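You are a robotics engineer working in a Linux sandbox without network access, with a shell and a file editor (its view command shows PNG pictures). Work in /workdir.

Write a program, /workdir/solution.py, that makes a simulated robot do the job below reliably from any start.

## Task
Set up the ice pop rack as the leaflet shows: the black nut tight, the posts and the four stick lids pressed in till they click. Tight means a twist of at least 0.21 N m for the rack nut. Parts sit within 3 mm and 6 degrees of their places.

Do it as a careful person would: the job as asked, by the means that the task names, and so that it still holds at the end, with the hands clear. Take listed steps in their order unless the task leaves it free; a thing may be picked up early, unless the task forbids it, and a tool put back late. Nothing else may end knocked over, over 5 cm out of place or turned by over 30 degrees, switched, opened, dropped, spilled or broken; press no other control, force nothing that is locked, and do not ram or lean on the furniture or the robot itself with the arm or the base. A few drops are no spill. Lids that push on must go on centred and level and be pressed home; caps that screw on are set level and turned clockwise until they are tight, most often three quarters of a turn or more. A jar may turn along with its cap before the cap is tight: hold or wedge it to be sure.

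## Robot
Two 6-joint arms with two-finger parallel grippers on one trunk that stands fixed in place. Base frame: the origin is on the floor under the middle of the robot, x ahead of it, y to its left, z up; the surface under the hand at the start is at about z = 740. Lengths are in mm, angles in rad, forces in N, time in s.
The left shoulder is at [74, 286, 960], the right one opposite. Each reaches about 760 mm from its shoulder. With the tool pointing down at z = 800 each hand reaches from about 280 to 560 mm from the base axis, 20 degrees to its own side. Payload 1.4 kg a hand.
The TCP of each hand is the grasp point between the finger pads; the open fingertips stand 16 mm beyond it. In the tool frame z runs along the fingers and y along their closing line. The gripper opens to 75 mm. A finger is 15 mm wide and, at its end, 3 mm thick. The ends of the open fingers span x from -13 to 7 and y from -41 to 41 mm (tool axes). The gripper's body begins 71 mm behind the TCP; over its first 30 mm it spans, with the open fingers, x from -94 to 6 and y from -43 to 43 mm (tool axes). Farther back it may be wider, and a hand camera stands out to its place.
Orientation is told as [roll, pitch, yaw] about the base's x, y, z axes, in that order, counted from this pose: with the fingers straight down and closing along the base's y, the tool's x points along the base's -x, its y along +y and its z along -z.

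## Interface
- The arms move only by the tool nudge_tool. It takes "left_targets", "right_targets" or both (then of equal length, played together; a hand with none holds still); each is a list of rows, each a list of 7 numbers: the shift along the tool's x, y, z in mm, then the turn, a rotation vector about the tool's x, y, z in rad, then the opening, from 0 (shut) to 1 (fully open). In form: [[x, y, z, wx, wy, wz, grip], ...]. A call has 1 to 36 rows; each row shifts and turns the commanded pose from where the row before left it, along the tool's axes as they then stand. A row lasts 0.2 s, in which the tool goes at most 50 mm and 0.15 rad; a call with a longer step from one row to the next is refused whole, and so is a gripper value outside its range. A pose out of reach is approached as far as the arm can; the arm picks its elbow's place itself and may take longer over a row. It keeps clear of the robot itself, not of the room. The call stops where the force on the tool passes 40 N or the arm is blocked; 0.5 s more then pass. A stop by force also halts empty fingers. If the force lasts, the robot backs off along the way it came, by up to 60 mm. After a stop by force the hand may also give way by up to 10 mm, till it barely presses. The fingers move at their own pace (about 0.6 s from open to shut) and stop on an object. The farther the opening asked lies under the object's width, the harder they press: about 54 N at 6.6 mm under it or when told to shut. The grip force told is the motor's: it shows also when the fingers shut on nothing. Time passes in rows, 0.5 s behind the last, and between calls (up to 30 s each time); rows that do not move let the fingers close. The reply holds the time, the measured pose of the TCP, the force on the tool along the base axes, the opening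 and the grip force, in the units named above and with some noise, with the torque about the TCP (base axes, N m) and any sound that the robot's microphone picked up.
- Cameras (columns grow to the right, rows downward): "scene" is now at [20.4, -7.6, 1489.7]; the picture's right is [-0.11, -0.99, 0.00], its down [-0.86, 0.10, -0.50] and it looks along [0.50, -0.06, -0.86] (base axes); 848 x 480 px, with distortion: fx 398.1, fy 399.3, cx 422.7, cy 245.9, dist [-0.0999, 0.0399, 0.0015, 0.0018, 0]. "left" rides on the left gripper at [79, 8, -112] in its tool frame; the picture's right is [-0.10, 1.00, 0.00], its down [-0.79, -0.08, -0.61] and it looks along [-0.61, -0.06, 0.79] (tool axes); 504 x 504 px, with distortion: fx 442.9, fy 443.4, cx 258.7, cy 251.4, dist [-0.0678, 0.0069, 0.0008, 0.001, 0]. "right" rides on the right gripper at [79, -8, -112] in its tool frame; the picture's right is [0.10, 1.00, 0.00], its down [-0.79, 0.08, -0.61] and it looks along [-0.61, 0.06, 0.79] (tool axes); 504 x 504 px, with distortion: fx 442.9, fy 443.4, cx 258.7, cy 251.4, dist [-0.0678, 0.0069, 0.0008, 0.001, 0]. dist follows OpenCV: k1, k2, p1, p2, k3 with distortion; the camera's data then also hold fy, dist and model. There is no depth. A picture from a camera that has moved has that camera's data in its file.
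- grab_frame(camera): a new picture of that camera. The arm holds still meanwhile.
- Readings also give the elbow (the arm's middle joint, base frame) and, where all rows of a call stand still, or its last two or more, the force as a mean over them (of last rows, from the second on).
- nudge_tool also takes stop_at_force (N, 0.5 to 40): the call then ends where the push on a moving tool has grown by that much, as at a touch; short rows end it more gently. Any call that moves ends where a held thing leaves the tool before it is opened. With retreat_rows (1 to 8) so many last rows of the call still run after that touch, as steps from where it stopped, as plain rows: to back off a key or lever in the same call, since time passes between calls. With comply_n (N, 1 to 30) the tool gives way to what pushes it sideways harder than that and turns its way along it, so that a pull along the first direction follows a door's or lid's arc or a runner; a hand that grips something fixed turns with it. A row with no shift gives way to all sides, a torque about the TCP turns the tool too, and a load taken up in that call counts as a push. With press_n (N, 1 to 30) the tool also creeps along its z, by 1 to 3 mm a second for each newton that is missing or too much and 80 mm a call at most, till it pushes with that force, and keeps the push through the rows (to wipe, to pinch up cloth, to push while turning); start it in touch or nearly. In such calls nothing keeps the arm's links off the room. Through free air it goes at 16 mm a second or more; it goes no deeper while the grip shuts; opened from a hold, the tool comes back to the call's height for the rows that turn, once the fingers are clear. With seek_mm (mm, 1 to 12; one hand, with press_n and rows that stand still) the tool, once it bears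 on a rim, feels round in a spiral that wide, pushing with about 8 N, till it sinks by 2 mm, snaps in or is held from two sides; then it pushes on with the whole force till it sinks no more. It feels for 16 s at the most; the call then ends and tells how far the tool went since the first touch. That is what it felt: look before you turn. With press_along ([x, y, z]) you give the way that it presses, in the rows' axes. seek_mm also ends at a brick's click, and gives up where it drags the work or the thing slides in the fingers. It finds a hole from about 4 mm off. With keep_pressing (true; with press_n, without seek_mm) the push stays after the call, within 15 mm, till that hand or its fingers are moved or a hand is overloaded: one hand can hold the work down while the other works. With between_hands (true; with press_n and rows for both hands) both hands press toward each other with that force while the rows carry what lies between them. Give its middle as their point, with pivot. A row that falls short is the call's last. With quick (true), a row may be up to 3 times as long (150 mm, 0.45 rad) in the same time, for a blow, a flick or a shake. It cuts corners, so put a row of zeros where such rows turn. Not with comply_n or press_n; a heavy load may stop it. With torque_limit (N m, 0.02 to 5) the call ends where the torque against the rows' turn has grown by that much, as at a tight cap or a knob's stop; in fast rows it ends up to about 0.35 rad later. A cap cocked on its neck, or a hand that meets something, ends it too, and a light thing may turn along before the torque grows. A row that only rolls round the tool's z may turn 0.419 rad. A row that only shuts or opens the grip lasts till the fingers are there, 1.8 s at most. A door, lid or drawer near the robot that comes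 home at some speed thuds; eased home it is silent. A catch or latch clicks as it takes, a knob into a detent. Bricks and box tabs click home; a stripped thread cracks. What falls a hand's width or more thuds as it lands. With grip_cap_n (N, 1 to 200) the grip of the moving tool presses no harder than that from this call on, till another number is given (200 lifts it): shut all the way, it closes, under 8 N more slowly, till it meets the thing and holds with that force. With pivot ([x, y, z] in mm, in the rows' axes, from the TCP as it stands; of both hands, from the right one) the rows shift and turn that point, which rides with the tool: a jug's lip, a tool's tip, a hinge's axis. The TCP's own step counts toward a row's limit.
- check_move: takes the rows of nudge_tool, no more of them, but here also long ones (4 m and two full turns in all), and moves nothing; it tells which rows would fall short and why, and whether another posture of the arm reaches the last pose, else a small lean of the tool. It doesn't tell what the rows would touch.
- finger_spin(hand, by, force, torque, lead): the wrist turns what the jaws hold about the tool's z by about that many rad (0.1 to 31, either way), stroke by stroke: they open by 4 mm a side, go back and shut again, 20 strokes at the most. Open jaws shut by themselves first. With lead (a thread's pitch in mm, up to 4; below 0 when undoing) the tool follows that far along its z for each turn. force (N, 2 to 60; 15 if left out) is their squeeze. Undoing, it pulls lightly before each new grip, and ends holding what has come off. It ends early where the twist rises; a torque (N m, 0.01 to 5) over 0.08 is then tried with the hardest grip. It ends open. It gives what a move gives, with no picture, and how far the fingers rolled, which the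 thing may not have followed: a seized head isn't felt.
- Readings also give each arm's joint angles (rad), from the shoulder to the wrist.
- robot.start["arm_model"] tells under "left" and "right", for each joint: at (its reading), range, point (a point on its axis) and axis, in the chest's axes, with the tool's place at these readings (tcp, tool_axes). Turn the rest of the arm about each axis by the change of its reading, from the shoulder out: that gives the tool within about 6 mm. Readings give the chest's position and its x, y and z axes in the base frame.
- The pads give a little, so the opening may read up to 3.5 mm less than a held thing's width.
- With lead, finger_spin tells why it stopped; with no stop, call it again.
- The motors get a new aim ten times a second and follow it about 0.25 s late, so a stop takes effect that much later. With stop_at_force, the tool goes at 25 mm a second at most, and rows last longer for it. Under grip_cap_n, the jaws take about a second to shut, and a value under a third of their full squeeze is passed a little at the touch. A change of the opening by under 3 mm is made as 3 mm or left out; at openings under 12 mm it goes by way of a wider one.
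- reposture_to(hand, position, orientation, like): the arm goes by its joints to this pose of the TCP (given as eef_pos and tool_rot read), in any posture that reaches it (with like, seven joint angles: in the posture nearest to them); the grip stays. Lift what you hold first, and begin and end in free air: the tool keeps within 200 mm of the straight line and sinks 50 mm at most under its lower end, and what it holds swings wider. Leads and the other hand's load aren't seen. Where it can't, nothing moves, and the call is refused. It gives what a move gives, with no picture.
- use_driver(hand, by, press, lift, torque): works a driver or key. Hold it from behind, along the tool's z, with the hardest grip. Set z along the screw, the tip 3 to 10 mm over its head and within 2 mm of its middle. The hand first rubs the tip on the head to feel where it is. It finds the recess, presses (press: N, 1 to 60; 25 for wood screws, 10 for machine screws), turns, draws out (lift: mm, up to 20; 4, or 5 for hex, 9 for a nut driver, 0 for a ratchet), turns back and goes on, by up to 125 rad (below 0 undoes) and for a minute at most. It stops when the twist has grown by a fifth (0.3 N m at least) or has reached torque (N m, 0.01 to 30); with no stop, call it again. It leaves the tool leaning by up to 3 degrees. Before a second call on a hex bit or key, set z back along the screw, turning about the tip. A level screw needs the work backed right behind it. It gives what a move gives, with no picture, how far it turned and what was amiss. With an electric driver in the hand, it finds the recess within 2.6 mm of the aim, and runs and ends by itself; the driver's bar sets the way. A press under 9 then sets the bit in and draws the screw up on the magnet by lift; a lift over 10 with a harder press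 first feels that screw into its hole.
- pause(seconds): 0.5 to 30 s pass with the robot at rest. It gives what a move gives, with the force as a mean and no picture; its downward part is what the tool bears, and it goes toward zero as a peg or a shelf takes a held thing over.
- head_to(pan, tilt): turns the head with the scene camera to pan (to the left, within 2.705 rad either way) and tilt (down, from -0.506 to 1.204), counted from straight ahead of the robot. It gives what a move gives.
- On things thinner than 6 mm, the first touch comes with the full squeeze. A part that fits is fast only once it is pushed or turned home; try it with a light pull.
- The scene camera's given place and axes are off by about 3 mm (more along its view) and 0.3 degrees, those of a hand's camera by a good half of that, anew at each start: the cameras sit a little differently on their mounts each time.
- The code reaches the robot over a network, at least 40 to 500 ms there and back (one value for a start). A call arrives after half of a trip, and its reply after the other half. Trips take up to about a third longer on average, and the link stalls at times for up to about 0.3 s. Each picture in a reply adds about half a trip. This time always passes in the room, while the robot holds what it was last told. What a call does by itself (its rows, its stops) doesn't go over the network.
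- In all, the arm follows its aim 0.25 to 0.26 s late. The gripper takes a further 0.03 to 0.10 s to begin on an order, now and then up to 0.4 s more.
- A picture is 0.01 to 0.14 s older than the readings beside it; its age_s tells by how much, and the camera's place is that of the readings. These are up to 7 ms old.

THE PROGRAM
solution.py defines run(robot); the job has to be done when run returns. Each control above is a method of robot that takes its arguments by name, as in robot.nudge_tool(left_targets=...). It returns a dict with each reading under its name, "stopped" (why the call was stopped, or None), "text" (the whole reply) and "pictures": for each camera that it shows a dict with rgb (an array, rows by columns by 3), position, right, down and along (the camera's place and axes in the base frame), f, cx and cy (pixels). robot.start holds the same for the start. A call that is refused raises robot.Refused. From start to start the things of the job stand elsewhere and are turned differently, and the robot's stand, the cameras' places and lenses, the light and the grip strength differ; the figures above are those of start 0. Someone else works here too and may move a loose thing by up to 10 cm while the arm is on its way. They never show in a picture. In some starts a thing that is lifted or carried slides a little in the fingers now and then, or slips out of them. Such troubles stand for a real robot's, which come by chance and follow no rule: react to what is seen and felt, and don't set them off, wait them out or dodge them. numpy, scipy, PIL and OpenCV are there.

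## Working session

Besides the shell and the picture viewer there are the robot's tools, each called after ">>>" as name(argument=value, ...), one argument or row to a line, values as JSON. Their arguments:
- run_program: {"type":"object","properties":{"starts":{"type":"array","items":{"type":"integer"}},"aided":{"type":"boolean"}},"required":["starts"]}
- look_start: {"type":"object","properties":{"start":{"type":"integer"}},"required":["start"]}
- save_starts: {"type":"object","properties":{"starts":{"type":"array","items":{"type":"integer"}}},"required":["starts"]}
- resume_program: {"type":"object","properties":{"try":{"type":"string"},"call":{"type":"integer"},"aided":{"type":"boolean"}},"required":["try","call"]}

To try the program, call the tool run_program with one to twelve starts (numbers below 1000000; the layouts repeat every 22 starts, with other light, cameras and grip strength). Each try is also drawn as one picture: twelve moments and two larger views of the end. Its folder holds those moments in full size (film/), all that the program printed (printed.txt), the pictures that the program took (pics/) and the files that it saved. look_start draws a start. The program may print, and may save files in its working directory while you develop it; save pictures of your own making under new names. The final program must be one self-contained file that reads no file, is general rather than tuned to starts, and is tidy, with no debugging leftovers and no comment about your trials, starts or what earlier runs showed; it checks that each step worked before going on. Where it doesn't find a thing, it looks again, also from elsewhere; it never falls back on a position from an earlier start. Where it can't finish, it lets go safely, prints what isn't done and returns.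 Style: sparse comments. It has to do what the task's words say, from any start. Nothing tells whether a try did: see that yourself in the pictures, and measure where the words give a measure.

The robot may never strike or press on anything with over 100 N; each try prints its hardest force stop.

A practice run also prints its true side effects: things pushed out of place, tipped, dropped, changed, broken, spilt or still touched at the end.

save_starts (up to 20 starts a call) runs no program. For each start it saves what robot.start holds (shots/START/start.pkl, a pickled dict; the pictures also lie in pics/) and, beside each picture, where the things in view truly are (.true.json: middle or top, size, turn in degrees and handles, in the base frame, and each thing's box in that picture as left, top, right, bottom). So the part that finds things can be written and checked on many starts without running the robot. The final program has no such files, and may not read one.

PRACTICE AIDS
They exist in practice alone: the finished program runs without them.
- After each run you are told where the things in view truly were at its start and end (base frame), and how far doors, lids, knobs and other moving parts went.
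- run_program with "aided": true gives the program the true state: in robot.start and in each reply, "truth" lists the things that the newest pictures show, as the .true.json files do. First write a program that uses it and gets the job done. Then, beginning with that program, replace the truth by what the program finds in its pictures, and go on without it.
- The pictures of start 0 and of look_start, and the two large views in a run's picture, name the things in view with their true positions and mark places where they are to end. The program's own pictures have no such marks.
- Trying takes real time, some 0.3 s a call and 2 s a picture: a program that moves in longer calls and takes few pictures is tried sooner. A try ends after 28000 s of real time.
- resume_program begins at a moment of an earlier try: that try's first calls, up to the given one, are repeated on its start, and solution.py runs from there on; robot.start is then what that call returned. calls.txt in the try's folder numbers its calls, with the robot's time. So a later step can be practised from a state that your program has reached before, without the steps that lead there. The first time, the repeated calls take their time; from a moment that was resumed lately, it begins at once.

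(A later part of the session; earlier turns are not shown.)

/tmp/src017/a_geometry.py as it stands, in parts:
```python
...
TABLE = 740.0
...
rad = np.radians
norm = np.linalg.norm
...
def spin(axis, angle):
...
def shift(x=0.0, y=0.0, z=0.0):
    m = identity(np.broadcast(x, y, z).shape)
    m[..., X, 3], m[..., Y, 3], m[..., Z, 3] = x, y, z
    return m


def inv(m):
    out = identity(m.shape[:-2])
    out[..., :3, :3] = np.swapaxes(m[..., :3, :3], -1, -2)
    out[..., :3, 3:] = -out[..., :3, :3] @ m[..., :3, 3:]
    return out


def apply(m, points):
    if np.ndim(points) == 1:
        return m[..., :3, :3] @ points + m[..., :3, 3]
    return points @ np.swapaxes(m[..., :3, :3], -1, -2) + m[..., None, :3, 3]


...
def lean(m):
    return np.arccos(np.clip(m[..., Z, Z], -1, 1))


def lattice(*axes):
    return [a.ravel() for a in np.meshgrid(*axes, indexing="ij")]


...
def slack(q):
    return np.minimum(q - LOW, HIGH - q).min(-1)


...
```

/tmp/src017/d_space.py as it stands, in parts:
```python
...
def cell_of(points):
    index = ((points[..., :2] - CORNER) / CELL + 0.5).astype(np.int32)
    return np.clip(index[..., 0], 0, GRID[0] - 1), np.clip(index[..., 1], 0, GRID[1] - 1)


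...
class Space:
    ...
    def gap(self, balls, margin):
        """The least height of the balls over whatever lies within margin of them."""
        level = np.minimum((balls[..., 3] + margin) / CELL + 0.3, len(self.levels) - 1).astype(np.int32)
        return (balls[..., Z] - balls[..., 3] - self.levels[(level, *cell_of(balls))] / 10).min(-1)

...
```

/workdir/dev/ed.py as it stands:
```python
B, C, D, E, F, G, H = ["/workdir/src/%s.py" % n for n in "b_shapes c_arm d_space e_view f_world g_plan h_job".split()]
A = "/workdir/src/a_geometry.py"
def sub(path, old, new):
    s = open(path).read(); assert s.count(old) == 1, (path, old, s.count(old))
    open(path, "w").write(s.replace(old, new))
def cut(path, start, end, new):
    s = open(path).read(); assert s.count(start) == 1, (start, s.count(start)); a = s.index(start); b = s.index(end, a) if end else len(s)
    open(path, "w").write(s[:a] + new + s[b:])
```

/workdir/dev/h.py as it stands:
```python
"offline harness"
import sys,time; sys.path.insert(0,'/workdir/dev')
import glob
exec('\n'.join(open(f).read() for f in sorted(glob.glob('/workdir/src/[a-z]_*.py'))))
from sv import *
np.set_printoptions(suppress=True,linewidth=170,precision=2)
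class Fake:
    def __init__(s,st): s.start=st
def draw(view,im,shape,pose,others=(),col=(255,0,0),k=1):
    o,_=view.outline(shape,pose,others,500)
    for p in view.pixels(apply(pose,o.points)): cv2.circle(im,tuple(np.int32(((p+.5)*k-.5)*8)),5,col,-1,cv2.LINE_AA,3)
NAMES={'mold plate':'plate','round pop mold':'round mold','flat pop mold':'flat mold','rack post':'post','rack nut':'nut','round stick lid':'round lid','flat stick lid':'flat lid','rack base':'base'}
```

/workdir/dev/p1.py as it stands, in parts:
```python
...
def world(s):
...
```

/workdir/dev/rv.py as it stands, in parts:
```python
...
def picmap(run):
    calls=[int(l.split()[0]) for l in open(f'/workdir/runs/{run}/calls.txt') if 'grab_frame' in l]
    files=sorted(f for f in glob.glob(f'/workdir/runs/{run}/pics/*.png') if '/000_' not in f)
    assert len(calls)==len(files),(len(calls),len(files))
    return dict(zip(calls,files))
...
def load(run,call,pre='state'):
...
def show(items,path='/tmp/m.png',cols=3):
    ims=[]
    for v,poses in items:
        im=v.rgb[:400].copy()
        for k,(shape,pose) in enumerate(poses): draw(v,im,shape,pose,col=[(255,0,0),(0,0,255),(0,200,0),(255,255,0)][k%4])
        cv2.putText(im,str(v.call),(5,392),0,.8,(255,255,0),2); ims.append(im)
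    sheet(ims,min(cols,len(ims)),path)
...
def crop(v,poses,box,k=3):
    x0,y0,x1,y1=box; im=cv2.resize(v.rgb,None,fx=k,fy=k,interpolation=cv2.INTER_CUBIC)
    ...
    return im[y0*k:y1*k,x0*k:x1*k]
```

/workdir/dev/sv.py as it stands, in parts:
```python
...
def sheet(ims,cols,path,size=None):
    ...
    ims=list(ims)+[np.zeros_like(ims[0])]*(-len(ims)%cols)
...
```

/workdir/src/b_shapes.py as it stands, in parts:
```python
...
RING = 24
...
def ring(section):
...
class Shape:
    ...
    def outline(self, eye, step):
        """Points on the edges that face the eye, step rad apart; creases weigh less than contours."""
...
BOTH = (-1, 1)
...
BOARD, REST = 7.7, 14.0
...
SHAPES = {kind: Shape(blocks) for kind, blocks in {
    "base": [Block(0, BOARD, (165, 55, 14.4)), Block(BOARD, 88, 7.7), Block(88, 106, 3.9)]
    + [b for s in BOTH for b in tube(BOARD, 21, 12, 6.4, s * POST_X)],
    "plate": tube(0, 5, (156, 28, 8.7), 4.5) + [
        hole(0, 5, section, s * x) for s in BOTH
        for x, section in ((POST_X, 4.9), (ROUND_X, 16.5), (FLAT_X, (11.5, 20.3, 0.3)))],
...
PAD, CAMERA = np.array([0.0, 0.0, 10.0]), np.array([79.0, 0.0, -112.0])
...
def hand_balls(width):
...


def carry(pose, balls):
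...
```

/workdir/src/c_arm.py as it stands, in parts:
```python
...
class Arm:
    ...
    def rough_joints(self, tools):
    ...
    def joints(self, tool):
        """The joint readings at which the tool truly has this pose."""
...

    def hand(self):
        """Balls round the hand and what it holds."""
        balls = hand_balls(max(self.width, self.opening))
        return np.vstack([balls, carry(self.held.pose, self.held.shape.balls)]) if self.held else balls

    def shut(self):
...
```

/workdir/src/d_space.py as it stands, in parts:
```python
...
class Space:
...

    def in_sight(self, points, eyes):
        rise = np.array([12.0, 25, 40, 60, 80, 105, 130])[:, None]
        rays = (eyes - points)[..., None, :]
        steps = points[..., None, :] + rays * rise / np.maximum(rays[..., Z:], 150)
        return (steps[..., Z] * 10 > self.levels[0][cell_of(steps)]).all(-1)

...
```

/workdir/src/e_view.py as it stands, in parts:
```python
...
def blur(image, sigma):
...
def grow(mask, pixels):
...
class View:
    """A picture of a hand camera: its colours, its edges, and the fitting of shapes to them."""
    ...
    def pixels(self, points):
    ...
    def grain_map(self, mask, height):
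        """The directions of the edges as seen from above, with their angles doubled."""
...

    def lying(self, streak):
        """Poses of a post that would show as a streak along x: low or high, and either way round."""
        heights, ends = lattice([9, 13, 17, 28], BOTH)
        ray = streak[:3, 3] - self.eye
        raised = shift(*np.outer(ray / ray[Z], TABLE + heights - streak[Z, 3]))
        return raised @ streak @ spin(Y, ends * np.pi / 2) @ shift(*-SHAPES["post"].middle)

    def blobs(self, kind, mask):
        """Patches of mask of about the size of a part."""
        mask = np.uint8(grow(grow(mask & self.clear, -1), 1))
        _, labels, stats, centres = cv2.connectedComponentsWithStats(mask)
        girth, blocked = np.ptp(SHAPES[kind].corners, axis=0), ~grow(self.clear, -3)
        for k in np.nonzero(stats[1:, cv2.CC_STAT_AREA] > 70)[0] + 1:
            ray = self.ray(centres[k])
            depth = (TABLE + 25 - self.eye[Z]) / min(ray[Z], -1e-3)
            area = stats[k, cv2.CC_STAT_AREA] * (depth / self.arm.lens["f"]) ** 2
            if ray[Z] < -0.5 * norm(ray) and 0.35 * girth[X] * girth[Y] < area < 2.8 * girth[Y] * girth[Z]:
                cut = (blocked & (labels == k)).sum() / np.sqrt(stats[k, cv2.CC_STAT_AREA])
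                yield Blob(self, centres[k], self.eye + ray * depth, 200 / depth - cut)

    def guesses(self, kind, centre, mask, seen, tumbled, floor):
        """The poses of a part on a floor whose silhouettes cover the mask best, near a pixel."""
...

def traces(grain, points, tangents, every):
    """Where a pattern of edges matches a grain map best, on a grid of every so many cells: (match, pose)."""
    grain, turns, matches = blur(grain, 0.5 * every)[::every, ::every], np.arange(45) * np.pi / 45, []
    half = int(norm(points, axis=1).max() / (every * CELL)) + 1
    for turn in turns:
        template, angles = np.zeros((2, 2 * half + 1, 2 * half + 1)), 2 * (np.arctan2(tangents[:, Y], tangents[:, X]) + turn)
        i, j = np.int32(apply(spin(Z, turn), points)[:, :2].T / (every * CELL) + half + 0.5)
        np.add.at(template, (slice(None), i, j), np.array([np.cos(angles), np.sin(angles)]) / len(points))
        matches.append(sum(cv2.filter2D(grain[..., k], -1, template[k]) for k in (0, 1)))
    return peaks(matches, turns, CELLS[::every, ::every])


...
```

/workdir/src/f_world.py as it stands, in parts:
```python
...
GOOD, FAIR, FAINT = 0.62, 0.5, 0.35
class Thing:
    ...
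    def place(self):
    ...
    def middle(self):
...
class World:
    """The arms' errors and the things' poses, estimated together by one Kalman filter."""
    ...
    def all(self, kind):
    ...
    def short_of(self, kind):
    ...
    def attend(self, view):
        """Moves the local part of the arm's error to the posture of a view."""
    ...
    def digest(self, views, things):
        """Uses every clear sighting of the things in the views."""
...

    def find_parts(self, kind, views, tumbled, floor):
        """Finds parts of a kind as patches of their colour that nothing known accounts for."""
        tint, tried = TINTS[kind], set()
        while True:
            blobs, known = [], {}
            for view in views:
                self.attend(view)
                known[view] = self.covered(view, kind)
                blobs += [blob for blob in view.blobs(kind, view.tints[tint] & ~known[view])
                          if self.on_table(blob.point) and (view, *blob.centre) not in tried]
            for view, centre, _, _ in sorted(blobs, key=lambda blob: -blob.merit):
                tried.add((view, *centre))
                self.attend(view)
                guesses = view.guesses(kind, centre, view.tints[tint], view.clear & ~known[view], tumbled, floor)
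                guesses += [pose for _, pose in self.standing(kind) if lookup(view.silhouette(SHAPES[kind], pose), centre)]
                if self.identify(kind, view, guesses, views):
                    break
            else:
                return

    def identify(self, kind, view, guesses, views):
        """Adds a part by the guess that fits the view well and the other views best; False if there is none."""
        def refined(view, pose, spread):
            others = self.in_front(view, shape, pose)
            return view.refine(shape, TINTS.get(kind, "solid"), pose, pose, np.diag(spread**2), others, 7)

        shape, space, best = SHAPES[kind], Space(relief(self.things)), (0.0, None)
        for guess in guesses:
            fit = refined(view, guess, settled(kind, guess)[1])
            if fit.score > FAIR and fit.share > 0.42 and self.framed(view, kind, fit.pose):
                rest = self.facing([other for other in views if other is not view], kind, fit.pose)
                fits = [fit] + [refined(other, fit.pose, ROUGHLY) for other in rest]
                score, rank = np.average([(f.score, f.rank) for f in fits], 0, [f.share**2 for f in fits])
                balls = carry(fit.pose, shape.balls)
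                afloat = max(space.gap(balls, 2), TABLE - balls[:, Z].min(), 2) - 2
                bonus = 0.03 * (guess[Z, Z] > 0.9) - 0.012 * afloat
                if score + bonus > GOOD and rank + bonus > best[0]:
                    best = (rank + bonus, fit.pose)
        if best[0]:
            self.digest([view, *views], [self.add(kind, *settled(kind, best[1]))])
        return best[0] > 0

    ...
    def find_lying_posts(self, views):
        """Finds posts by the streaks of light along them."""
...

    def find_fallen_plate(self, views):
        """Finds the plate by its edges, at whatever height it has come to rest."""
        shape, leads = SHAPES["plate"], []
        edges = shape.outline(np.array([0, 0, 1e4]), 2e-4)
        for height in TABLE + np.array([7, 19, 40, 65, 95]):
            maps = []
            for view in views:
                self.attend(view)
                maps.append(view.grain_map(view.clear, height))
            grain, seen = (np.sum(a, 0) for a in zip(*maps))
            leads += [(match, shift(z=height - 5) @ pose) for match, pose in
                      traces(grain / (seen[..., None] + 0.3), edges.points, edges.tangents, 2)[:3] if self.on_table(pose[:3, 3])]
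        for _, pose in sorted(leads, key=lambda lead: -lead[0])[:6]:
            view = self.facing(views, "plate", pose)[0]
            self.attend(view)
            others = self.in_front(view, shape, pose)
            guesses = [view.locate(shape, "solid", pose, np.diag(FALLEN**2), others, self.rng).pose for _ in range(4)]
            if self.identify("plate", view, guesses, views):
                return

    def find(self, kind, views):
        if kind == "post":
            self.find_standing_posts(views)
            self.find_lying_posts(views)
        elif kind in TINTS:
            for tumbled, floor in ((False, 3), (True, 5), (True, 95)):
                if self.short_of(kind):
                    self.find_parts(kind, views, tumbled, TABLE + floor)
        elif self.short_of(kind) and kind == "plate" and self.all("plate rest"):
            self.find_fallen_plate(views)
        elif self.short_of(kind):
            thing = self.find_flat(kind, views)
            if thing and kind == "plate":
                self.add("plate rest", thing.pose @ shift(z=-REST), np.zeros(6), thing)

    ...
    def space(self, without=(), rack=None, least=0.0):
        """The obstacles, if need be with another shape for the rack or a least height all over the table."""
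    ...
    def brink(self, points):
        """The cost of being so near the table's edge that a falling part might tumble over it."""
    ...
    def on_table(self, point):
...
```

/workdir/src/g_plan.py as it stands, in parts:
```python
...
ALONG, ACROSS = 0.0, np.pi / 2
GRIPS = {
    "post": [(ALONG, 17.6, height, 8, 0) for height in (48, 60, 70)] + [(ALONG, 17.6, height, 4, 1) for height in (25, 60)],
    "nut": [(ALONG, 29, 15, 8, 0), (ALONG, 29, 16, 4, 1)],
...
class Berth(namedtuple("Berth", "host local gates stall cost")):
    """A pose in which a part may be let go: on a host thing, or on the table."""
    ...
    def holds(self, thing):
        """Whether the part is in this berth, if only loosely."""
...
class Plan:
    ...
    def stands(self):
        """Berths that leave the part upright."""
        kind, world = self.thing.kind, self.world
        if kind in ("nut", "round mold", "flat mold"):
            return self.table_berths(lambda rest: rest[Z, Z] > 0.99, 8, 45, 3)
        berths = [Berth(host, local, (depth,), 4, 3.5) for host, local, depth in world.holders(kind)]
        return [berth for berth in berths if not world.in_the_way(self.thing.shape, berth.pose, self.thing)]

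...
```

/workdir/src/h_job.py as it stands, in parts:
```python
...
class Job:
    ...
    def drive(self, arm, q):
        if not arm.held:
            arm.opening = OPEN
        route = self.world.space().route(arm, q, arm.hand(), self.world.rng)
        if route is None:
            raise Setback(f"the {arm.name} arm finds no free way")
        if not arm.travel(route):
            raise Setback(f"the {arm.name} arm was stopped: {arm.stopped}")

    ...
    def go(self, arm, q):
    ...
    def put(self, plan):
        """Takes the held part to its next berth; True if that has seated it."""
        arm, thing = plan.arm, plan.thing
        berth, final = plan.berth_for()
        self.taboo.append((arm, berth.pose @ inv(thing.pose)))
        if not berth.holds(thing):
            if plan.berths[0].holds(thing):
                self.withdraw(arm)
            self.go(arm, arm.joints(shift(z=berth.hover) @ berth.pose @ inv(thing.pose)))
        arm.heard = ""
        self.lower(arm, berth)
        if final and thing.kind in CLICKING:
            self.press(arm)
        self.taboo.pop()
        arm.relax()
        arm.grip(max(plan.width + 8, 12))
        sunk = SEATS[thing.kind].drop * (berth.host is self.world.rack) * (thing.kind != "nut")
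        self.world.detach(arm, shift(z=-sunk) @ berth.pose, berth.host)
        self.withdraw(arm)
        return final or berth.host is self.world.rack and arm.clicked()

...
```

```bash
cd /workdir/dev; cp -r ../src /tmp/src_019; cat > /tmp/e1.py <<'E'
from ed import *
sub(E, '''def traces(grain, points, tangents, every):
    """Where a pattern of edges matches a grain map best, on a grid of every so many cells: (match, pose)."""
    grain, turns, matches = blur(grain, 0.5 * every)[::every, ::every], np.arange(45) * np.pi / 45, []
''', '''def traces(grain, points, tangents, every, count=45):
    """Where a pattern of edges, in count headings, matches a grain map best, on a grid of every so many cells."""
    grain, turns, matches = blur(grain, 0.5 * every)[::every, ::every], np.arange(count) * np.pi / count, []
''')
cut(F, "    def find_fallen_plate(self", "        \"\"\"Finds the plate by", '''    def find_stray_posts(self, views):
        """Finds posts that have landed on end, by their round shoulders."""
        circle, leads = np.c_[ring(8.8), np.zeros(RING)], []
        for view in views if self.short_of("post") else []:
            self.attend(view)
            grain = view.grain_map(grow(view.tints["grey"], 2) & ~self.outlines(view), TABLE + 82)[0]
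            leads += [(match, shift(z=TABLE + 82) @ pose, view) for match, pose in traces(grain, circle, np.cross(circle, [0, 0, 1]), 1, 1)
                      if match > 0.4 and self.on_table(pose[:3, 3])]
        for _, pose, view in sorted(leads, key=lambda lead: -lead[0])[:5]:
            self.attend(view)
            if self.short_of("post"):
                self.identify("post", view, view.along_ray(pose, TABLE + np.array([78, 78 + BOARD])) @ shift(z=-78), views)

    def find_fallen_plate(self, views):
''')
sub(F, '''            self.find_lying_posts(views)
''', '''            self.find_lying_posts(views)
            self.find_stray_posts(views)
''')
sub(F, '''    def find_parts(self, kind, views, tumbled, floor):''', '''    def outlines(self, view):
        """Where the edges of the known things show."""
        mask = np.zeros_like(view.clear)
        for thing in self.things:
            u, v = np.int32(view.pixels(apply(thing.place(), view.outline(thing.shape, thing.place(), [], 2000)[0].points))).T
            mask[v, u] = True
        return grow(mask, 4)

    def find_parts(self, kind, views, tumbled, floor):''')
cut(E, "    def lying(self, streak):", "    def blobs(", '''    def along_ray(self, pose, heights):
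        """The pose, moved along the line of sight to these heights."""
        ray = pose[:3, 3] - self.eye
        return shift(*np.outer(ray / ray[Z], heights - pose[Z, 3])) @ pose

    def lying(self, streak):
        """Poses of a post that would show as a streak along x: low or high, and either way round."""
        heights, ends = lattice([9, 13, 17, 28], BOTH)
        return self.along_ray(streak, TABLE + heights) @ spin(Y, ends * np.pi / 2) @ shift(*-SHAPES["post"].middle)

''')
E
PYTHONPATH=. python /tmp/e1.py; cat > s6.py <<'E'
from rv import *
_id=World.identify; _ref=View.refine
LOG=[]
def refine(self,*a):
    f=_ref(self,*a); LOG.append((self.call,round(f.score,2),round(f.share,2))); return f
def identify(self,kind,view,guesses,views):
    LOG.clear(); r=_id(self,kind,view,guesses,views)
    if len(sys.argv)>1: print('     id',view.call,guesses[0][:3,3],'l%.0f'%np.degrees(lean(guesses[0])),r,[(a,float(b),float(c)) for a,b,c in LOG[:8]])
    return r
World.identify=identify; View.refine=refine
for run,st,calls in (('019_start39',52,(64,66)),('019_start39',52,(68,70,73,75)),('019_start39',52,(78,80,82,84,86,88,91,93,95,97)),('019_start39',52,(100,102,104,106,108,111)),('019_start39',52,(122,124,126,128,130,133)),('019_start26',109,(123,125)),('019_start26',109,(127,129,132,134)),('016_start4',26,(77,80)),('016_start4',26,(83,85,88,90)),('016_start6',26,(45,48)),('016_start6',26,(50,52,55,57))):
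    job=load(run,st); w=job.world
    w.things=[t for t in w.things if t.kind!='post']; w.lost['post']=0
    vs=[view(job,run,c) for c in calls]; w.digest(vs,w.things)
    t0=time.time(); print(run,calls); w.find_stray_posts(vs); print('   %.1fs'%(time.time()-t0),[(t.middle(),[round(float(v.used.get(t,0)),2) for v in vs]) for t in w.all('post')])
E
python s6.py v
```

```text
019_start39 (64, 66)
     id 64 [309.31 399.73 740.  ] l0 True [(64, 0.58, 0.82), (66, 0.58, 0.93), (64, 0.59, 0.82), (66, 0.59, 0.92), (64, 0.58, 0.82), (64, 0.59, 0.82), (66, 0.58, 0.94), (66, 0.6, 0.92)]
   0.4s [(array([306.  , 399.22, 788.35]), [0.59, 0.6])]
019_start39 (68, 70, 73, 75)
     id 73 [169.25  90.07 740.  ] l0 False [(73, 0.24, 1.0), (73, 0.22, 1.0)]
     id 70 [426.34 330.25 740.  ] l0 False [(70, 0.26, 0.99), (70, 0.27, 1.0)]
     id 73 [169.25 138.08 740.  ] l0 False [(73, 0.13, 1.0), (73, 0.14, 1.0)]
     id 73 [169.25 117.86 740.  ] l0 False [(73, 0.13, 1.0), (73, 0.13, 1.0)]
   0.5s []
019_start39 (78, 80, 82, 84, 86, 88, 91, 93, 95, 97)
     id 80 [305.24 400.21 740.  ] l0 True [(80, 0.68, 1.0), (97, 0.34, 0.29), (82, 0.43, 0.23), (80, 0.67, 1.0), (97, 0.32, 0.28), (82, 0.53, 0.19), (80, 0.68, 1.0), (80, 0.64, 1.0)]
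   1.5s [(array([305.64, 400.89, 789.79]), [0.0, 0.68, 0.0, 0.0, 0.0, 0.0, 0.0, 0.0, 0.0, 0.0])]
019_start39 (100, 102, 104, 106, 108, 111)
     id 106 [306.19 399.49 740.  ] l0 False [(106, 0.51, 0.99), (104, 0.48, 0.93), (111, 0.0, 0.0), (106, 0.51, 1.0), (104, 0.48, 0.93), (111, 0.0, 0.0)]
     id 111 [657.17  55.04 740.  ] l0 False [(111, 0.32, 1.0), (111, 0.22, 1.0)]
     id 108 [ 635.17 -116.21  740.  ] l0 False [(108, 0.24, 1.0), (108, 0.2, 1.0)]
   0.7s []
019_start39 (122, 124, 126, 128, 130, 133)
     id 126 [307.87 401.92 740.  ] l0 True [(126, 0.61, 0.95), (133, 0.59, 0.91), (130, 0.0, 0.0), (126, 0.63, 0.95), (133, 0.63, 0.91), (130, 0.0, 0.0), (126, 0.62, 0.95), (126, 0.62, 0.95)]
   1.0s [(array([305.95, 399.44, 790.01]), [0.0, 0.0, 0.62, 0.0, 0.0, 0.6])]
019_start26 (123, 125)
   0.2s []
019_start26 (127, 129, 132, 134)
     id 134 [286.26 660.1  740.  ] l0 False [(134, 0.1, 1.0), (134, 0.12, 1.0)]
     id 132 [537.29 672.17 740.  ] l0 False [(132, 0.05, 1.0), (132, 0.12, 1.0)]
   0.5s []
016_start4 (77, 80)
   0.2s []
016_start4 (83, 85, 88, 90)
     id 90 [768.38 150.   740.  ] l0 False [(90, 0.4, 0.54), (90, 0.37, 0.55)]
     id 85 [481.06 283.47 740.  ] l0 False [(85, 0.21, 0.99), (85, 0.22, 1.0)]
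   0.6s []
016_start6 (45, 48)
     id 45 [448.69 276.25 740.  ] l0 False [(45, 0.23, 0.97), (45, 0.23, 1.0)]
   0.5s []
016_start6 (50, 52, 55, 57)
     id 50 [303.57 338.71 740.  ] l0 True [(50, 0.64, 0.82), (55, 0.41, 0.91), (57, 0.0, 0.0), (50, 0.62, 0.85), (55, 0.63, 0.85), (57, 0.0, 0.0), (50, 0.65, 0.83), (50, 0.65, 0.85)]
     id 52 [462.41 330.59 740.  ] l0 False [(52, 0.36, 0.85), (52, 0.44, 0.84)]
   0.6s [(array([301.45, 342.04, 792.73]), [0.65, 0.0, 0.58, 0.0])]
```

```bash
cd /workdir/dev; cat > /tmp/e1.py <<'E'
from ed import *
sub(D, '''    def in_sight(self, points, eyes):''', '''    def depth(self, balls):
        """How deep the balls lie in the table and its boards, on average."""
        return np.maximum(np.minimum(self.levels[0][cell_of(balls)] / 10, TABLE + BOARD) - balls[:, Z], 0).mean()

    def in_sight(self, points, eyes):''')
sub(F, '''                afloat = max(space.gap(balls, 2), TABLE - balls[:, Z].min(), 2) - 2
                bonus = 0.03 * (guess[Z, Z] > 0.9) - 0.012 * afloat
                if score + bonus > GOOD and''', '''                unsupported = max(space.gap(balls, 2) - 2, TABLE - 2 - balls[:, Z].min(), 2.5 * space.depth(balls))
                bonus = 0.03 * (guess[Z, Z] > 0.9) - 0.012 * unsupported
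                if score + bonus > least and''')
sub(F, "    def identify(self, kind, view, guesses, views):", "    def identify(self, kind, view, guesses, views, least=GOOD):")
sub(F, '''                self.identify("post", view, view.along_ray(pose, TABLE + np.array([78, 78 + BOARD])) @ shift(z=-78), views)
''', '''                guesses = view.along_ray(pose, TABLE + np.array([78, 78 + BOARD])) @ shift(z=-78)
                self.identify("post", view, guesses, views, FAIR)
''')
sub(G, '''    "post": [(ALONG, 17.6, height, 8, 0) for height in (48, 60, 70)] + [''', '''    "post": [(ALONG, 17.6, 48, 8, 0), (ALONG, 17.6, 60, 8, 0), (ALONG, 17.6, 70, 8, 0.4)]
    + [''')
sub(G, "Berth(host, local, (depth,), 4, 3.5) for host", "Berth(host, local, (depth,), 4, 3.5 + world.brink((host.pose @ local)[:3, 3]))\n                  for host")
sub(C, '''    def hand(self):
        """Balls round the hand and what it holds."""
        balls = hand_balls(max(self.width, self.opening))
        return np.vstack([balls, carry(self.held.pose, self.held.shape.balls)]) if self.held else balls
''', '''    def hand(self, sway=0.0):
        """Balls round the hand and what it holds, which may turn in the jaws by so many rad."""
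        balls = hand_balls(max(self.width, self.opening))
        if not self.held:
            return balls
        load = carry(self.held.pose, self.held.shape.balls)
        load[:, 3] += sway * np.maximum(norm(load[:, :3] - PAD, axis=1) - 40, 0)
        return np.vstack([balls, load])
''')
sub(H, '''        route = self.world.space().route(arm, q, arm.hand(), self.world.rng)
''', '''        space, rng = self.world.space(), self.world.rng
        route = arm.held and space.route(arm, q, arm.hand(0.13), rng) or space.route(arm, q, arm.hand(), rng)
''')
sub(H, '''            self.go(arm, arm.joints(shift(z=berth.hover) @ berth.pose @ inv(thing.pose)))
''', '''            goals = shift(z=berth.hover + np.arange(40.0 * (thing.kind == "plate"), -1, -10)) @ berth.pose @ inv(thing.pose)
            self.go(arm, arm.joints(goals[np.argmax(np.minimum(slack(arm.rough_joints(goals)), 0.08))]))
''')
E
PYTHONPATH=. python /tmp/e1.py; python s6.py; cat > s7.py <<'E'
from rv import *
for run,st,calls in (('019_start26',109,(123,125)),('019_start26',109,(127,129,132,134)),('019_start26',109,(137,139,141,143,145,147,150,152,154,156,158,160)),('019_start26',109,(189,191)),('019_start26',109,(219,221)),('016_start4',26,(77,80)),('016_start4',26,(83,85,88,90)),('016_start4',26,(103,105)),('016_start4',26,(107,109,111,114)),('016_start6',26,(45,48)),('016_start6',26,(50,52,55,57))):
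    job=load(run,st); w=job.world; pm=picmap(run); calls=[c for c in pm if calls[0]<=c<=calls[-1]]
    w.things=[t for t in w.things if t.kind!='post']; w.lost['post']=0
    vs=[view(job,run,c) for c in calls]; w.digest(vs,w.things)
    t0=time.time(); w.find('post',vs); print(run,calls,'%.1fs'%(time.time()-t0))
    for t in w.all('post'): print('     ',t.middle(),t.pose[:3,Z],[round(float(v.used.get(t,0)),2) for v in vs])
E
python s7.py
```

```text
019_start39 (64, 66)
019_start26 [123, 125] 5.2s
019_start26 [127, 129, 132, 134] 8.4s
019_start26 [137, 139, 141, 143, 145, 147, 149, 152, 154, 156, 158, 160] 26.8s
019_start26 [189, 191] 5.7s
019_start26 [219, 221] 5.3s
      [375.6  345.04 755.91] [ 0.62 -0.79 -0.  ] [0.68, 0.68]
016_start4 [77, 80] 4.5s
      [544.46 127.18 751.58] [ 0.29 -0.96 -0.01] [0.69, 0.0]
016_start4 [83, 85, 88, 90] 9.0s
      [546.02 127.47 749.21] [ 0.29 -0.96 -0.01] [0.65, 0.66, 0.6, 0.0]
016_start4 [103, 105] 4.3s
      [560.49 131.22 748.36] [ 0.22 -0.97  0.  ] [0.65, 0.73]
      [500.91 146.24 753.02] [-0.43 -0.9  -0.02] [0.71, 0.67]
016_start4 [107, 109, 111, 114] 8.8s
      [560.93 129.94 751.69] [ 0.24 -0.97 -0.04] [0.68, 0.7, 0.58, 0.64]
      [500.09 144.29 753.83] [-0.44 -0.9   0.  ] [0.69, 0.62, 0.61, 0.0]
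016_start6 [45, 48] 5.7s
      [348.48 184.18 748.25] [-0.2  -0.97 -0.11] [0.68, 0.7]
016_start6 [50, 52, 55, 57] 8.9s
      [301.51 342.64 793.5 ] [0. 0. 1.] [0.0, 0.0, 0.0, 0.0]Traceback (most recent call last):
  File "/workdir/dev/s6.py", line 15, in <module>
    t0=time.time(); print(run,calls); w.find_stray_posts(vs); print('   %.1fs'%(time.time()-t0),[(t.middle(),[round(float(v.used.get(t,0)),2) for v in vs]) for t in w.all('post')])
                                      ~~~~~~~~~~~~~~~~~~^^^^
  File "<string>", line 1529, in find_stray_posts
TypeError: identify() takes 5 positional arguments but 6 were given
```

```bash
cd /workdir/dev; sed -i 's/def identify(self,kind,view,guesses,views):/def identify(self,kind,view,guesses,views,*a):/; s/r=_id(self,kind,view,guesses,views)/r=_id(self,kind,view,guesses,views,*a)/' s6.py; python s6.py; cat > s8.py <<'E'
from rv import *
_id=World.identify; _ref=View.refine
def refine(self,*a):
    f=_ref(self,*a)
    if ON: print('        ',self.call,apply(f.pose,SHAPES['post'].middle),f.pose[:3,Z],'%.2f %.2f sh %.2f'%(f.score,f.rank,f.share))
    return f
ON=0
def identify(self,kind,view,guesses,views,*a):
    global ON
    m=apply(guesses[0],SHAPES['post'].middle); ON=norm(m[:2]-[375,345])<30
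    print('     id',view.call,m); r=_id(self,kind,view,guesses,views,*a); ON=0
    return r
World.identify=identify; View.refine=refine
ims=[]
for run,st,calls in (('019_start26',109,(123,125)),('019_start26',109,(127,134)),('019_start26',109,(189,191)),('019_start26',109,(219,221))):
    job=load(run,st); w=job.world; pm=picmap(run); calls=[c for c in pm if calls[0]<=c<=calls[-1]]
    w.things=[t for t in w.things if t.kind!='post']; w.lost['post']=0
    vs=[view(job,run,c) for c in calls]; w.digest(vs,w.things)
    print(run,calls); w.find_lying_posts(vs)
    for v in vs:
        w.attend(v); u=np.int32(v.pixels(np.array([375,345,756.]))); u=np.clip(u,80,420)
        ims.append(crop(v,[(t.shape,t.pose) for t in w.all('post')],(u[0]-80,u[1]-80,u[0]+80,u[1]+80),2))
sheet(ims,5,'/tmp/m.png')
E
python s8.py
```

```text
019_start39 (64, 66)
   0.6s [(array([306.  , 399.22, 788.35]), [0.59, 0.6])]
019_start39 (68, 70, 73, 75)
   0.5s []
019_start39 (78, 80, 82, 84, 86, 88, 91, 93, 95, 97)
   1.2s [(array([305.64, 400.89, 789.79]), [0.0, 0.68, 0.0, 0.0, 0.0, 0.0, 0.0, 0.0, 0.0, 0.0])]
019_start39 (100, 102, 104, 106, 108, 111)
   0.8s [(array([305.26, 399.82, 789.48]), [0.0, 0.0, 0.0, 0.52, 0.0, 0.0])]
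019_start39 (122, 124, 126, 128, 130, 133)
   0.7s [(array([305.95, 399.44, 790.01]), [0.0, 0.0, 0.62, 0.0, 0.0, 0.6])]
019_start26 (123, 125)
   0.2s []
019_start26 (127, 129, 132, 134)
   0.4s []
016_start4 (77, 80)
   0.2s []
016_start4 (83, 85, 88, 90)
   0.4s []
016_start6 (45, 48)
   0.2s []
016_start6 (50, 52, 55, 57)
   0.6s [(array([301.45, 342.04, 792.73]), [0.65, 0.0, 0.58, 0.0])]
019_start26 [123, 125]
     id 123 [376.65 350.52 749.  ]
         123 [375.49 345.03 753.64] [ 0.62 -0.79 -0.  ] 0.60 0.51 sh 1.00
         125 [376.08 343.7  754.52] [ 0.62 -0.79 -0.01] 0.49 0.45 sh 0.30
         123 [374.03 346.05 755.03] [-0.61  0.79 -0.02] 0.57 0.46 sh 1.00
         125 [374.31 346.74 756.03] [-0.61  0.79 -0.01] 0.37 0.34 sh 0.44
         123 [376.81 345.98 754.5 ] [ 0.65 -0.76  0.06] 0.53 0.33 sh 0.99
         125 [378.22 345.67 755.51] [ 0.68 -0.73  0.06] 0.38 0.37 sh 0.46
         123 [376.07 347.62 752.95] [-0.67  0.74 -0.11] 0.49 0.27 sh 0.95
         123 [375.53 345.58 757.4 ] [ 0.66 -0.75  0.  ] 0.52 0.32 sh 1.00
         125 [377.67 347.32 758.04] [ 0.68 -0.74  0.03] 0.41 0.38 sh 0.49
         123 [375.01 346.95 756.11] [-0.69  0.72 -0.03] 0.48 0.28 sh 0.98
         123 [372.67 344.18 764.01] [ 0.68 -0.73 -0.06] 0.52 0.32 sh 1.00
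         125 [373.64 344.7  764.29] [ 0.7  -0.72 -0.05] 0.23 0.20 sh 0.30
         123 [371.03 344.11 766.55] [-0.7   0.71  0.08] 0.51 0.33 sh 1.00
         125 [367.45 344.02 766.82] [-0.71  0.7   0.08] 0.18 0.10 sh 0.41
019_start26 [127, 129, 132, 134]
     id 134 [374.25 357.22 749.  ]
         134 [372.11 348.42 748.42] [ 0.54 -0.84 -0.07] 0.60 0.49 sh 0.54
         127 [375.05 350.92 749.5 ] [ 0.54 -0.84 -0.05] 0.50 0.31 sh 0.76
         129 [375.9  342.9  753.32] [ 0.6  -0.8  -0.03] 0.66 0.61 sh 0.86
         134 [370.77 345.62 747.52] [-0.61  0.79 -0.  ] 0.70 0.60 sh 0.51
         127 [363.59 346.19 746.77] [-0.6   0.8  -0.01] 0.68 0.61 sh 0.37
         132 [368.72 343.92 747.2 ] [-0.62  0.79  0.  ] 0.71 0.63 sh 0.45
         134 [370.74 346.47 751.94] [ 0.53 -0.84 -0.07] 0.55 0.41 sh 0.70
         127 [374.07 351.95 752.78] [ 0.54 -0.84 -0.04] 0.46 0.27 sh 1.00
         132 [366.64 344.85 750.86] [ 0.52 -0.85 -0.07] 0.54 0.39 sh 0.57
         134 [367.28 345.32 751.85] [-0.65  0.76  0.07] 0.64 0.53 sh 0.66
         127 [361.75 348.99 750.67] [-0.61  0.79  0.06] 0.44 0.40 sh 0.73
         132 [368.36 342.59 751.16] [-0.65  0.76  0.08] 0.68 0.59 sh 0.65
         134 [377.75 348.51 756.43] [ 0.65 -0.76  0.  ] 0.52 0.32 sh 0.95
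         132 [374.54 349.2  756.13] [ 0.65 -0.76 -0.01] 0.52 0.32 sh 0.97
         127 [378.72 347.76 758.21] [ 0.61 -0.79  0.02] 0.54 0.43 sh 1.00
         134 [376.13 349.3  757.5 ] [-0.68  0.73  0.03] 0.52 0.31 sh 0.99
         132 [375.13 349.7  757.21] [-0.67  0.74  0.04] 0.52 0.33 sh 0.97
         127 [375.18 350.14 756.73] [-0.68  0.74  0.04] 0.48 0.30 sh 1.00
         134 [371.27 343.33 767.97] [ 0.69 -0.72 -0.04] 0.53 0.33 sh 1.00
         132 [371.37 344.64 767.9 ] [ 0.67 -0.74 -0.06] 0.52 0.33 sh 1.00
         127 [373.66 347.21 768.59] [ 0.69 -0.72 -0.02] 0.46 0.27 sh 1.00
         134 [371.2  343.68 768.45] [-0.67  0.74  0.02] 0.52 0.32 sh 0.99
         132 [371.67 344.52 768.38] [-0.67  0.75  0.02] 0.51 0.31 sh 0.97
         127 [371.87 348.34 768.59] [-0.65  0.76  0.01] 0.48 0.30 sh 1.00
     id 129 [383.68 354.14 749.  ]
         129 [385.77 358.22 748.75] [ 0.63 -0.77  0.11] 0.44 0.36 sh 0.57
         129 [385.62 358.46 748.87] [-0.63  0.77 -0.06] 0.46 0.33 sh 0.60
         129 [386.66 358.1  752.74] [ 0.64 -0.77 -0.01] 0.38 0.22 sh 0.83
         129 [384.07 361.04 752.57] [-0.66  0.75 -0.05] 0.38 0.22 sh 0.77
         129 [385.17 362.73 756.88] [ 0.61 -0.79  0.01] 0.39 0.25 sh 0.88
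         129 [384.06 362.7  756.83] [-0.65  0.76  0.02] 0.37 0.19 sh 0.90
         129 [383.99 369.92 768.47] [ 0.63 -0.77  0.07] 0.36 0.23 sh 0.90
         129 [381.68 371.77 768.1 ] [-0.67  0.74 -0.09] 0.34 0.19 sh 0.91
     id 132 [368.43 359.61 749.  ]
         132 [365.21 347.58 747.88] [ 0.62 -0.78 -0.02] 0.71 0.64 sh 0.47
         134 [369.63 345.86 748.12] [ 0.63 -0.78 -0.02] 0.71 0.65 sh 0.53
         127 [362.84 346.97 748.48] [ 0.6  -0.8   0.01] 0.58 0.54 sh 0.52
         132 [367.04 350.17 748.3 ] [-0.49  0.87  0.  ] 0.56 0.40 sh 0.49
         127 [362.9  347.5  748.18] [-0.59  0.81 -0.02] 0.67 0.62 sh 0.47
         134 [363.39 352.76 748.77] [-0.56  0.83 -0.05] 0.66 0.54 sh 0.46
         132 [372.46 349.74 752.02] [ 0.62 -0.78 -0.01] 0.54 0.30 sh 0.74
         134 [378.45 351.04 753.8 ] [ 0.63 -0.77  0.  ] 0.53 0.32 sh 0.97
         127 [379.61 347.18 754.88] [ 0.61 -0.79  0.02] 0.55 0.43 sh 0.99
         132 [374.78 352.16 752.88] [-0.68  0.73  0.05] 0.51 0.31 sh 0.91
         134 [372.48 350.13 751.78] [-0.65  0.76  0.08] 0.55 0.33 sh 0.72
         127 [376.23 349.65 753.25] [-0.67  0.74  0.05] 0.48 0.31 sh 1.00
         132 [373.3  349.43 756.76] [ 0.67 -0.74 -0.03] 0.52 0.30 sh 0.97
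         134 [377.06 348.91 757.61] [ 0.67 -0.75 -0.04] 0.51 0.31 sh 0.99
         127 [378.57 347.63 759.16] [ 0.62 -0.79 -0.01] 0.55 0.42 sh 1.00
         132 [374.47 350.68 756.71] [-0.64  0.77 -0.01] 0.53 0.35 sh 0.97
         134 [376.05 349.65 757.46] [-0.66  0.75 -0.01] 0.53 0.31 sh 0.99
         127 [376.68 347.06 758.11] [-0.65  0.76 -0.03] 0.48 0.29 sh 1.00
         132 [370.39 345.64 766.92] [ 0.66 -0.75 -0.06] 0.53 0.35 sh 1.00
         134 [372.67 344.56 766.79] [ 0.67 -0.74 -0.05] 0.51 0.32 sh 1.00
         127 [375.75 349.01 768.07] [ 0.63 -0.78 -0.05] 0.54 0.40 sh 1.00
         132 [371.39 345.05 767.43] [-0.66  0.75  0.01] 0.51 0.33 sh 0.98
         127 [373.91 348.33 767.39] [-0.66  0.75 -0.  ] 0.48 0.29 sh 1.00
         134 [370.37 345.18 767.89] [-0.67  0.74  0.  ] 0.51 0.29 sh 0.99
019_start26 [189, 191]
     id 189 [374.44 350.47 749.  ]
         189 [376.7  347.3  749.35] [ 0.63 -0.78 -0.07] 0.57 0.49 sh 0.92
         191 [376.42 344.55 751.8 ] [ 0.6  -0.8  -0.05] 0.54 0.33 sh 0.93
         189 [377.02 347.13 752.69] [-0.66  0.74  0.13] 0.50 0.37 sh 0.83
         191 [376.59 344.92 754.09] [-0.65  0.75  0.12] 0.55 0.32 sh 0.92
         189 [377.07 346.82 752.84] [ 0.62 -0.78 -0.03] 0.57 0.48 sh 1.00
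         191 [376.52 345.15 753.89] [ 0.62 -0.78 -0.02] 0.57 0.39 sh 0.99
         189 [376.63 346.64 756.64] [-0.65  0.74  0.16] 0.53 0.43 sh 1.00
         191 [375.15 345.17 757.61] [-0.63  0.76  0.16] 0.49 0.26 sh 1.00
         189 [377.37 346.69 756.89] [ 0.62 -0.78 -0.04] 0.58 0.49 sh 1.00
         191 [380.42 347.8  758.34] [ 0.62 -0.79 -0.03] 0.45 0.33 sh 1.00
         189 [376.81 346.51 758.39] [-0.65  0.75  0.15] 0.52 0.43 sh 1.00
         191 [380.67 345.78 760.5 ] [-0.66  0.74  0.12] 0.46 0.30 sh 1.00
         189 [377.71 346.96 764.82] [ 0.62 -0.78 -0.05] 0.54 0.45 sh 1.00
         191 [380.29 342.88 764.72] [ 0.63 -0.77 -0.05] 0.44 0.32 sh 0.99
         189 [378.18 346.88 765.93] [-0.62  0.77  0.15] 0.55 0.46 sh 1.00
         191 [377.71 344.63 766.56] [-0.66  0.75  0.11] 0.46 0.30 sh 1.00
     id 191 [377.17 343.08 749.  ]
         191 [372.25 342.13 747.62] [ 0.61 -0.79 -0.  ] 0.71 0.60 sh 0.52
         189 [374.44 345.43 750.13] [ 0.61 -0.79 -0.02] 0.63 0.58 sh 0.92
         191 [370.61 341.65 750.68] [-0.62  0.79  0.02] 0.64 0.51 sh 0.64
         189 [369.11 342.56 753.79] [-0.6   0.8   0.04] 0.42 0.22 sh 0.95
         191 [375.14 344.06 752.95] [ 0.63 -0.77  0.08] 0.53 0.32 sh 0.81
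         189 [375.11 344.89 754.58] [ 0.61 -0.79  0.04] 0.62 0.58 sh 1.00
         191 [373.23 343.62 755.84] [-0.65  0.76 -0.1 ] 0.50 0.27 sh 0.94
         191 [372.9  343.   757.63] [ 0.64 -0.77  0.07] 0.54 0.33 sh 0.97
         189 [375.33 344.82 757.51] [ 0.62 -0.79  0.03] 0.63 0.59 sh 1.00
         191 [371.94 343.29 758.4 ] [-0.67  0.74 -0.05] 0.49 0.26 sh 0.96
         191 [369.12 341.23 765.73] [ 0.66 -0.75  0.01] 0.53 0.31 sh 0.94
         189 [366.95 338.9  764.45] [ 0.61 -0.79  0.01] 0.44 0.34 sh 0.97
         191 [366.42 341.9  768.69] [-0.72  0.69  0.06] 0.47 0.27 sh 1.00
019_start26 [219, 221]
     id 219 [374.17 344.15 749.  ]
         219 [376.82 345.64 750.77] [ 0.61 -0.79  0.  ] 0.66 0.56 sh 0.73
         221 [376.8  342.84 751.  ] [ 0.62 -0.79  0.  ] 0.67 0.63 sh 0.91
         219 [376.52 345.87 750.48] [-0.58  0.81  0.11] 0.67 0.55 sh 0.81
         221 [378.07 346.34 753.11] [-0.61  0.79  0.06] 0.52 0.45 sh 1.00
         219 [376.5  345.06 755.21] [ 0.65 -0.75  0.1 ] 0.69 0.62 sh 1.00
         221 [376.02 344.1  752.42] [ 0.62 -0.78  0.04] 0.66 0.62 sh 0.94
         219 [376.   346.03 753.75] [-0.62  0.78 -0.04] 0.62 0.47 sh 1.00
         221 [376.89 343.32 753.35] [-0.62  0.79 -0.01] 0.58 0.53 sh 0.96
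         219 [377.13 346.47 757.59] [ 0.64 -0.77  0.02] 0.61 0.46 sh 1.00
         221 [375.55 345.36 756.22] [ 0.62 -0.79 -0.01] 0.67 0.64 sh 1.00
         219 [376.89 346.98 757.61] [-0.61  0.79 -0.  ] 0.59 0.44 sh 1.00
         221 [376.2  344.71 756.14] [-0.61  0.79  0.01] 0.54 0.49 sh 0.99
         219 [378.84 347.8  763.89] [ 0.63 -0.77  0.01] 0.61 0.47 sh 1.00
         221 [378.29 348.02 763.35] [ 0.63 -0.78  0.04] 0.48 0.40 sh 1.00
         219 [377.99 347.73 764.59] [-0.6   0.8   0.03] 0.59 0.43 sh 1.00
         221 [377.05 349.92 763.8 ] [-0.61  0.79  0.03] 0.50 0.42 sh 1.00
         219 [375.34 344.82 756.49] [ 0.62 -0.78  0.03] 0.70 0.65 sh 1.00
         219 [377.96 346.62 755.54] [ 0.63 -0.77  0.11] 0.70 0.63 sh 1.00
         219 [375.87 345.15 756.75] [ 0.62 -0.78  0.02] 0.65 0.54 sh 1.00
         221 [375.71 345.22 755.7 ] [ 0.62 -0.79 -0.01] 0.67 0.64 sh 1.00
         221 [376.53 344.44 756.58] [ 0.62 -0.78  0.04] 0.54 0.52 sh 1.00
```

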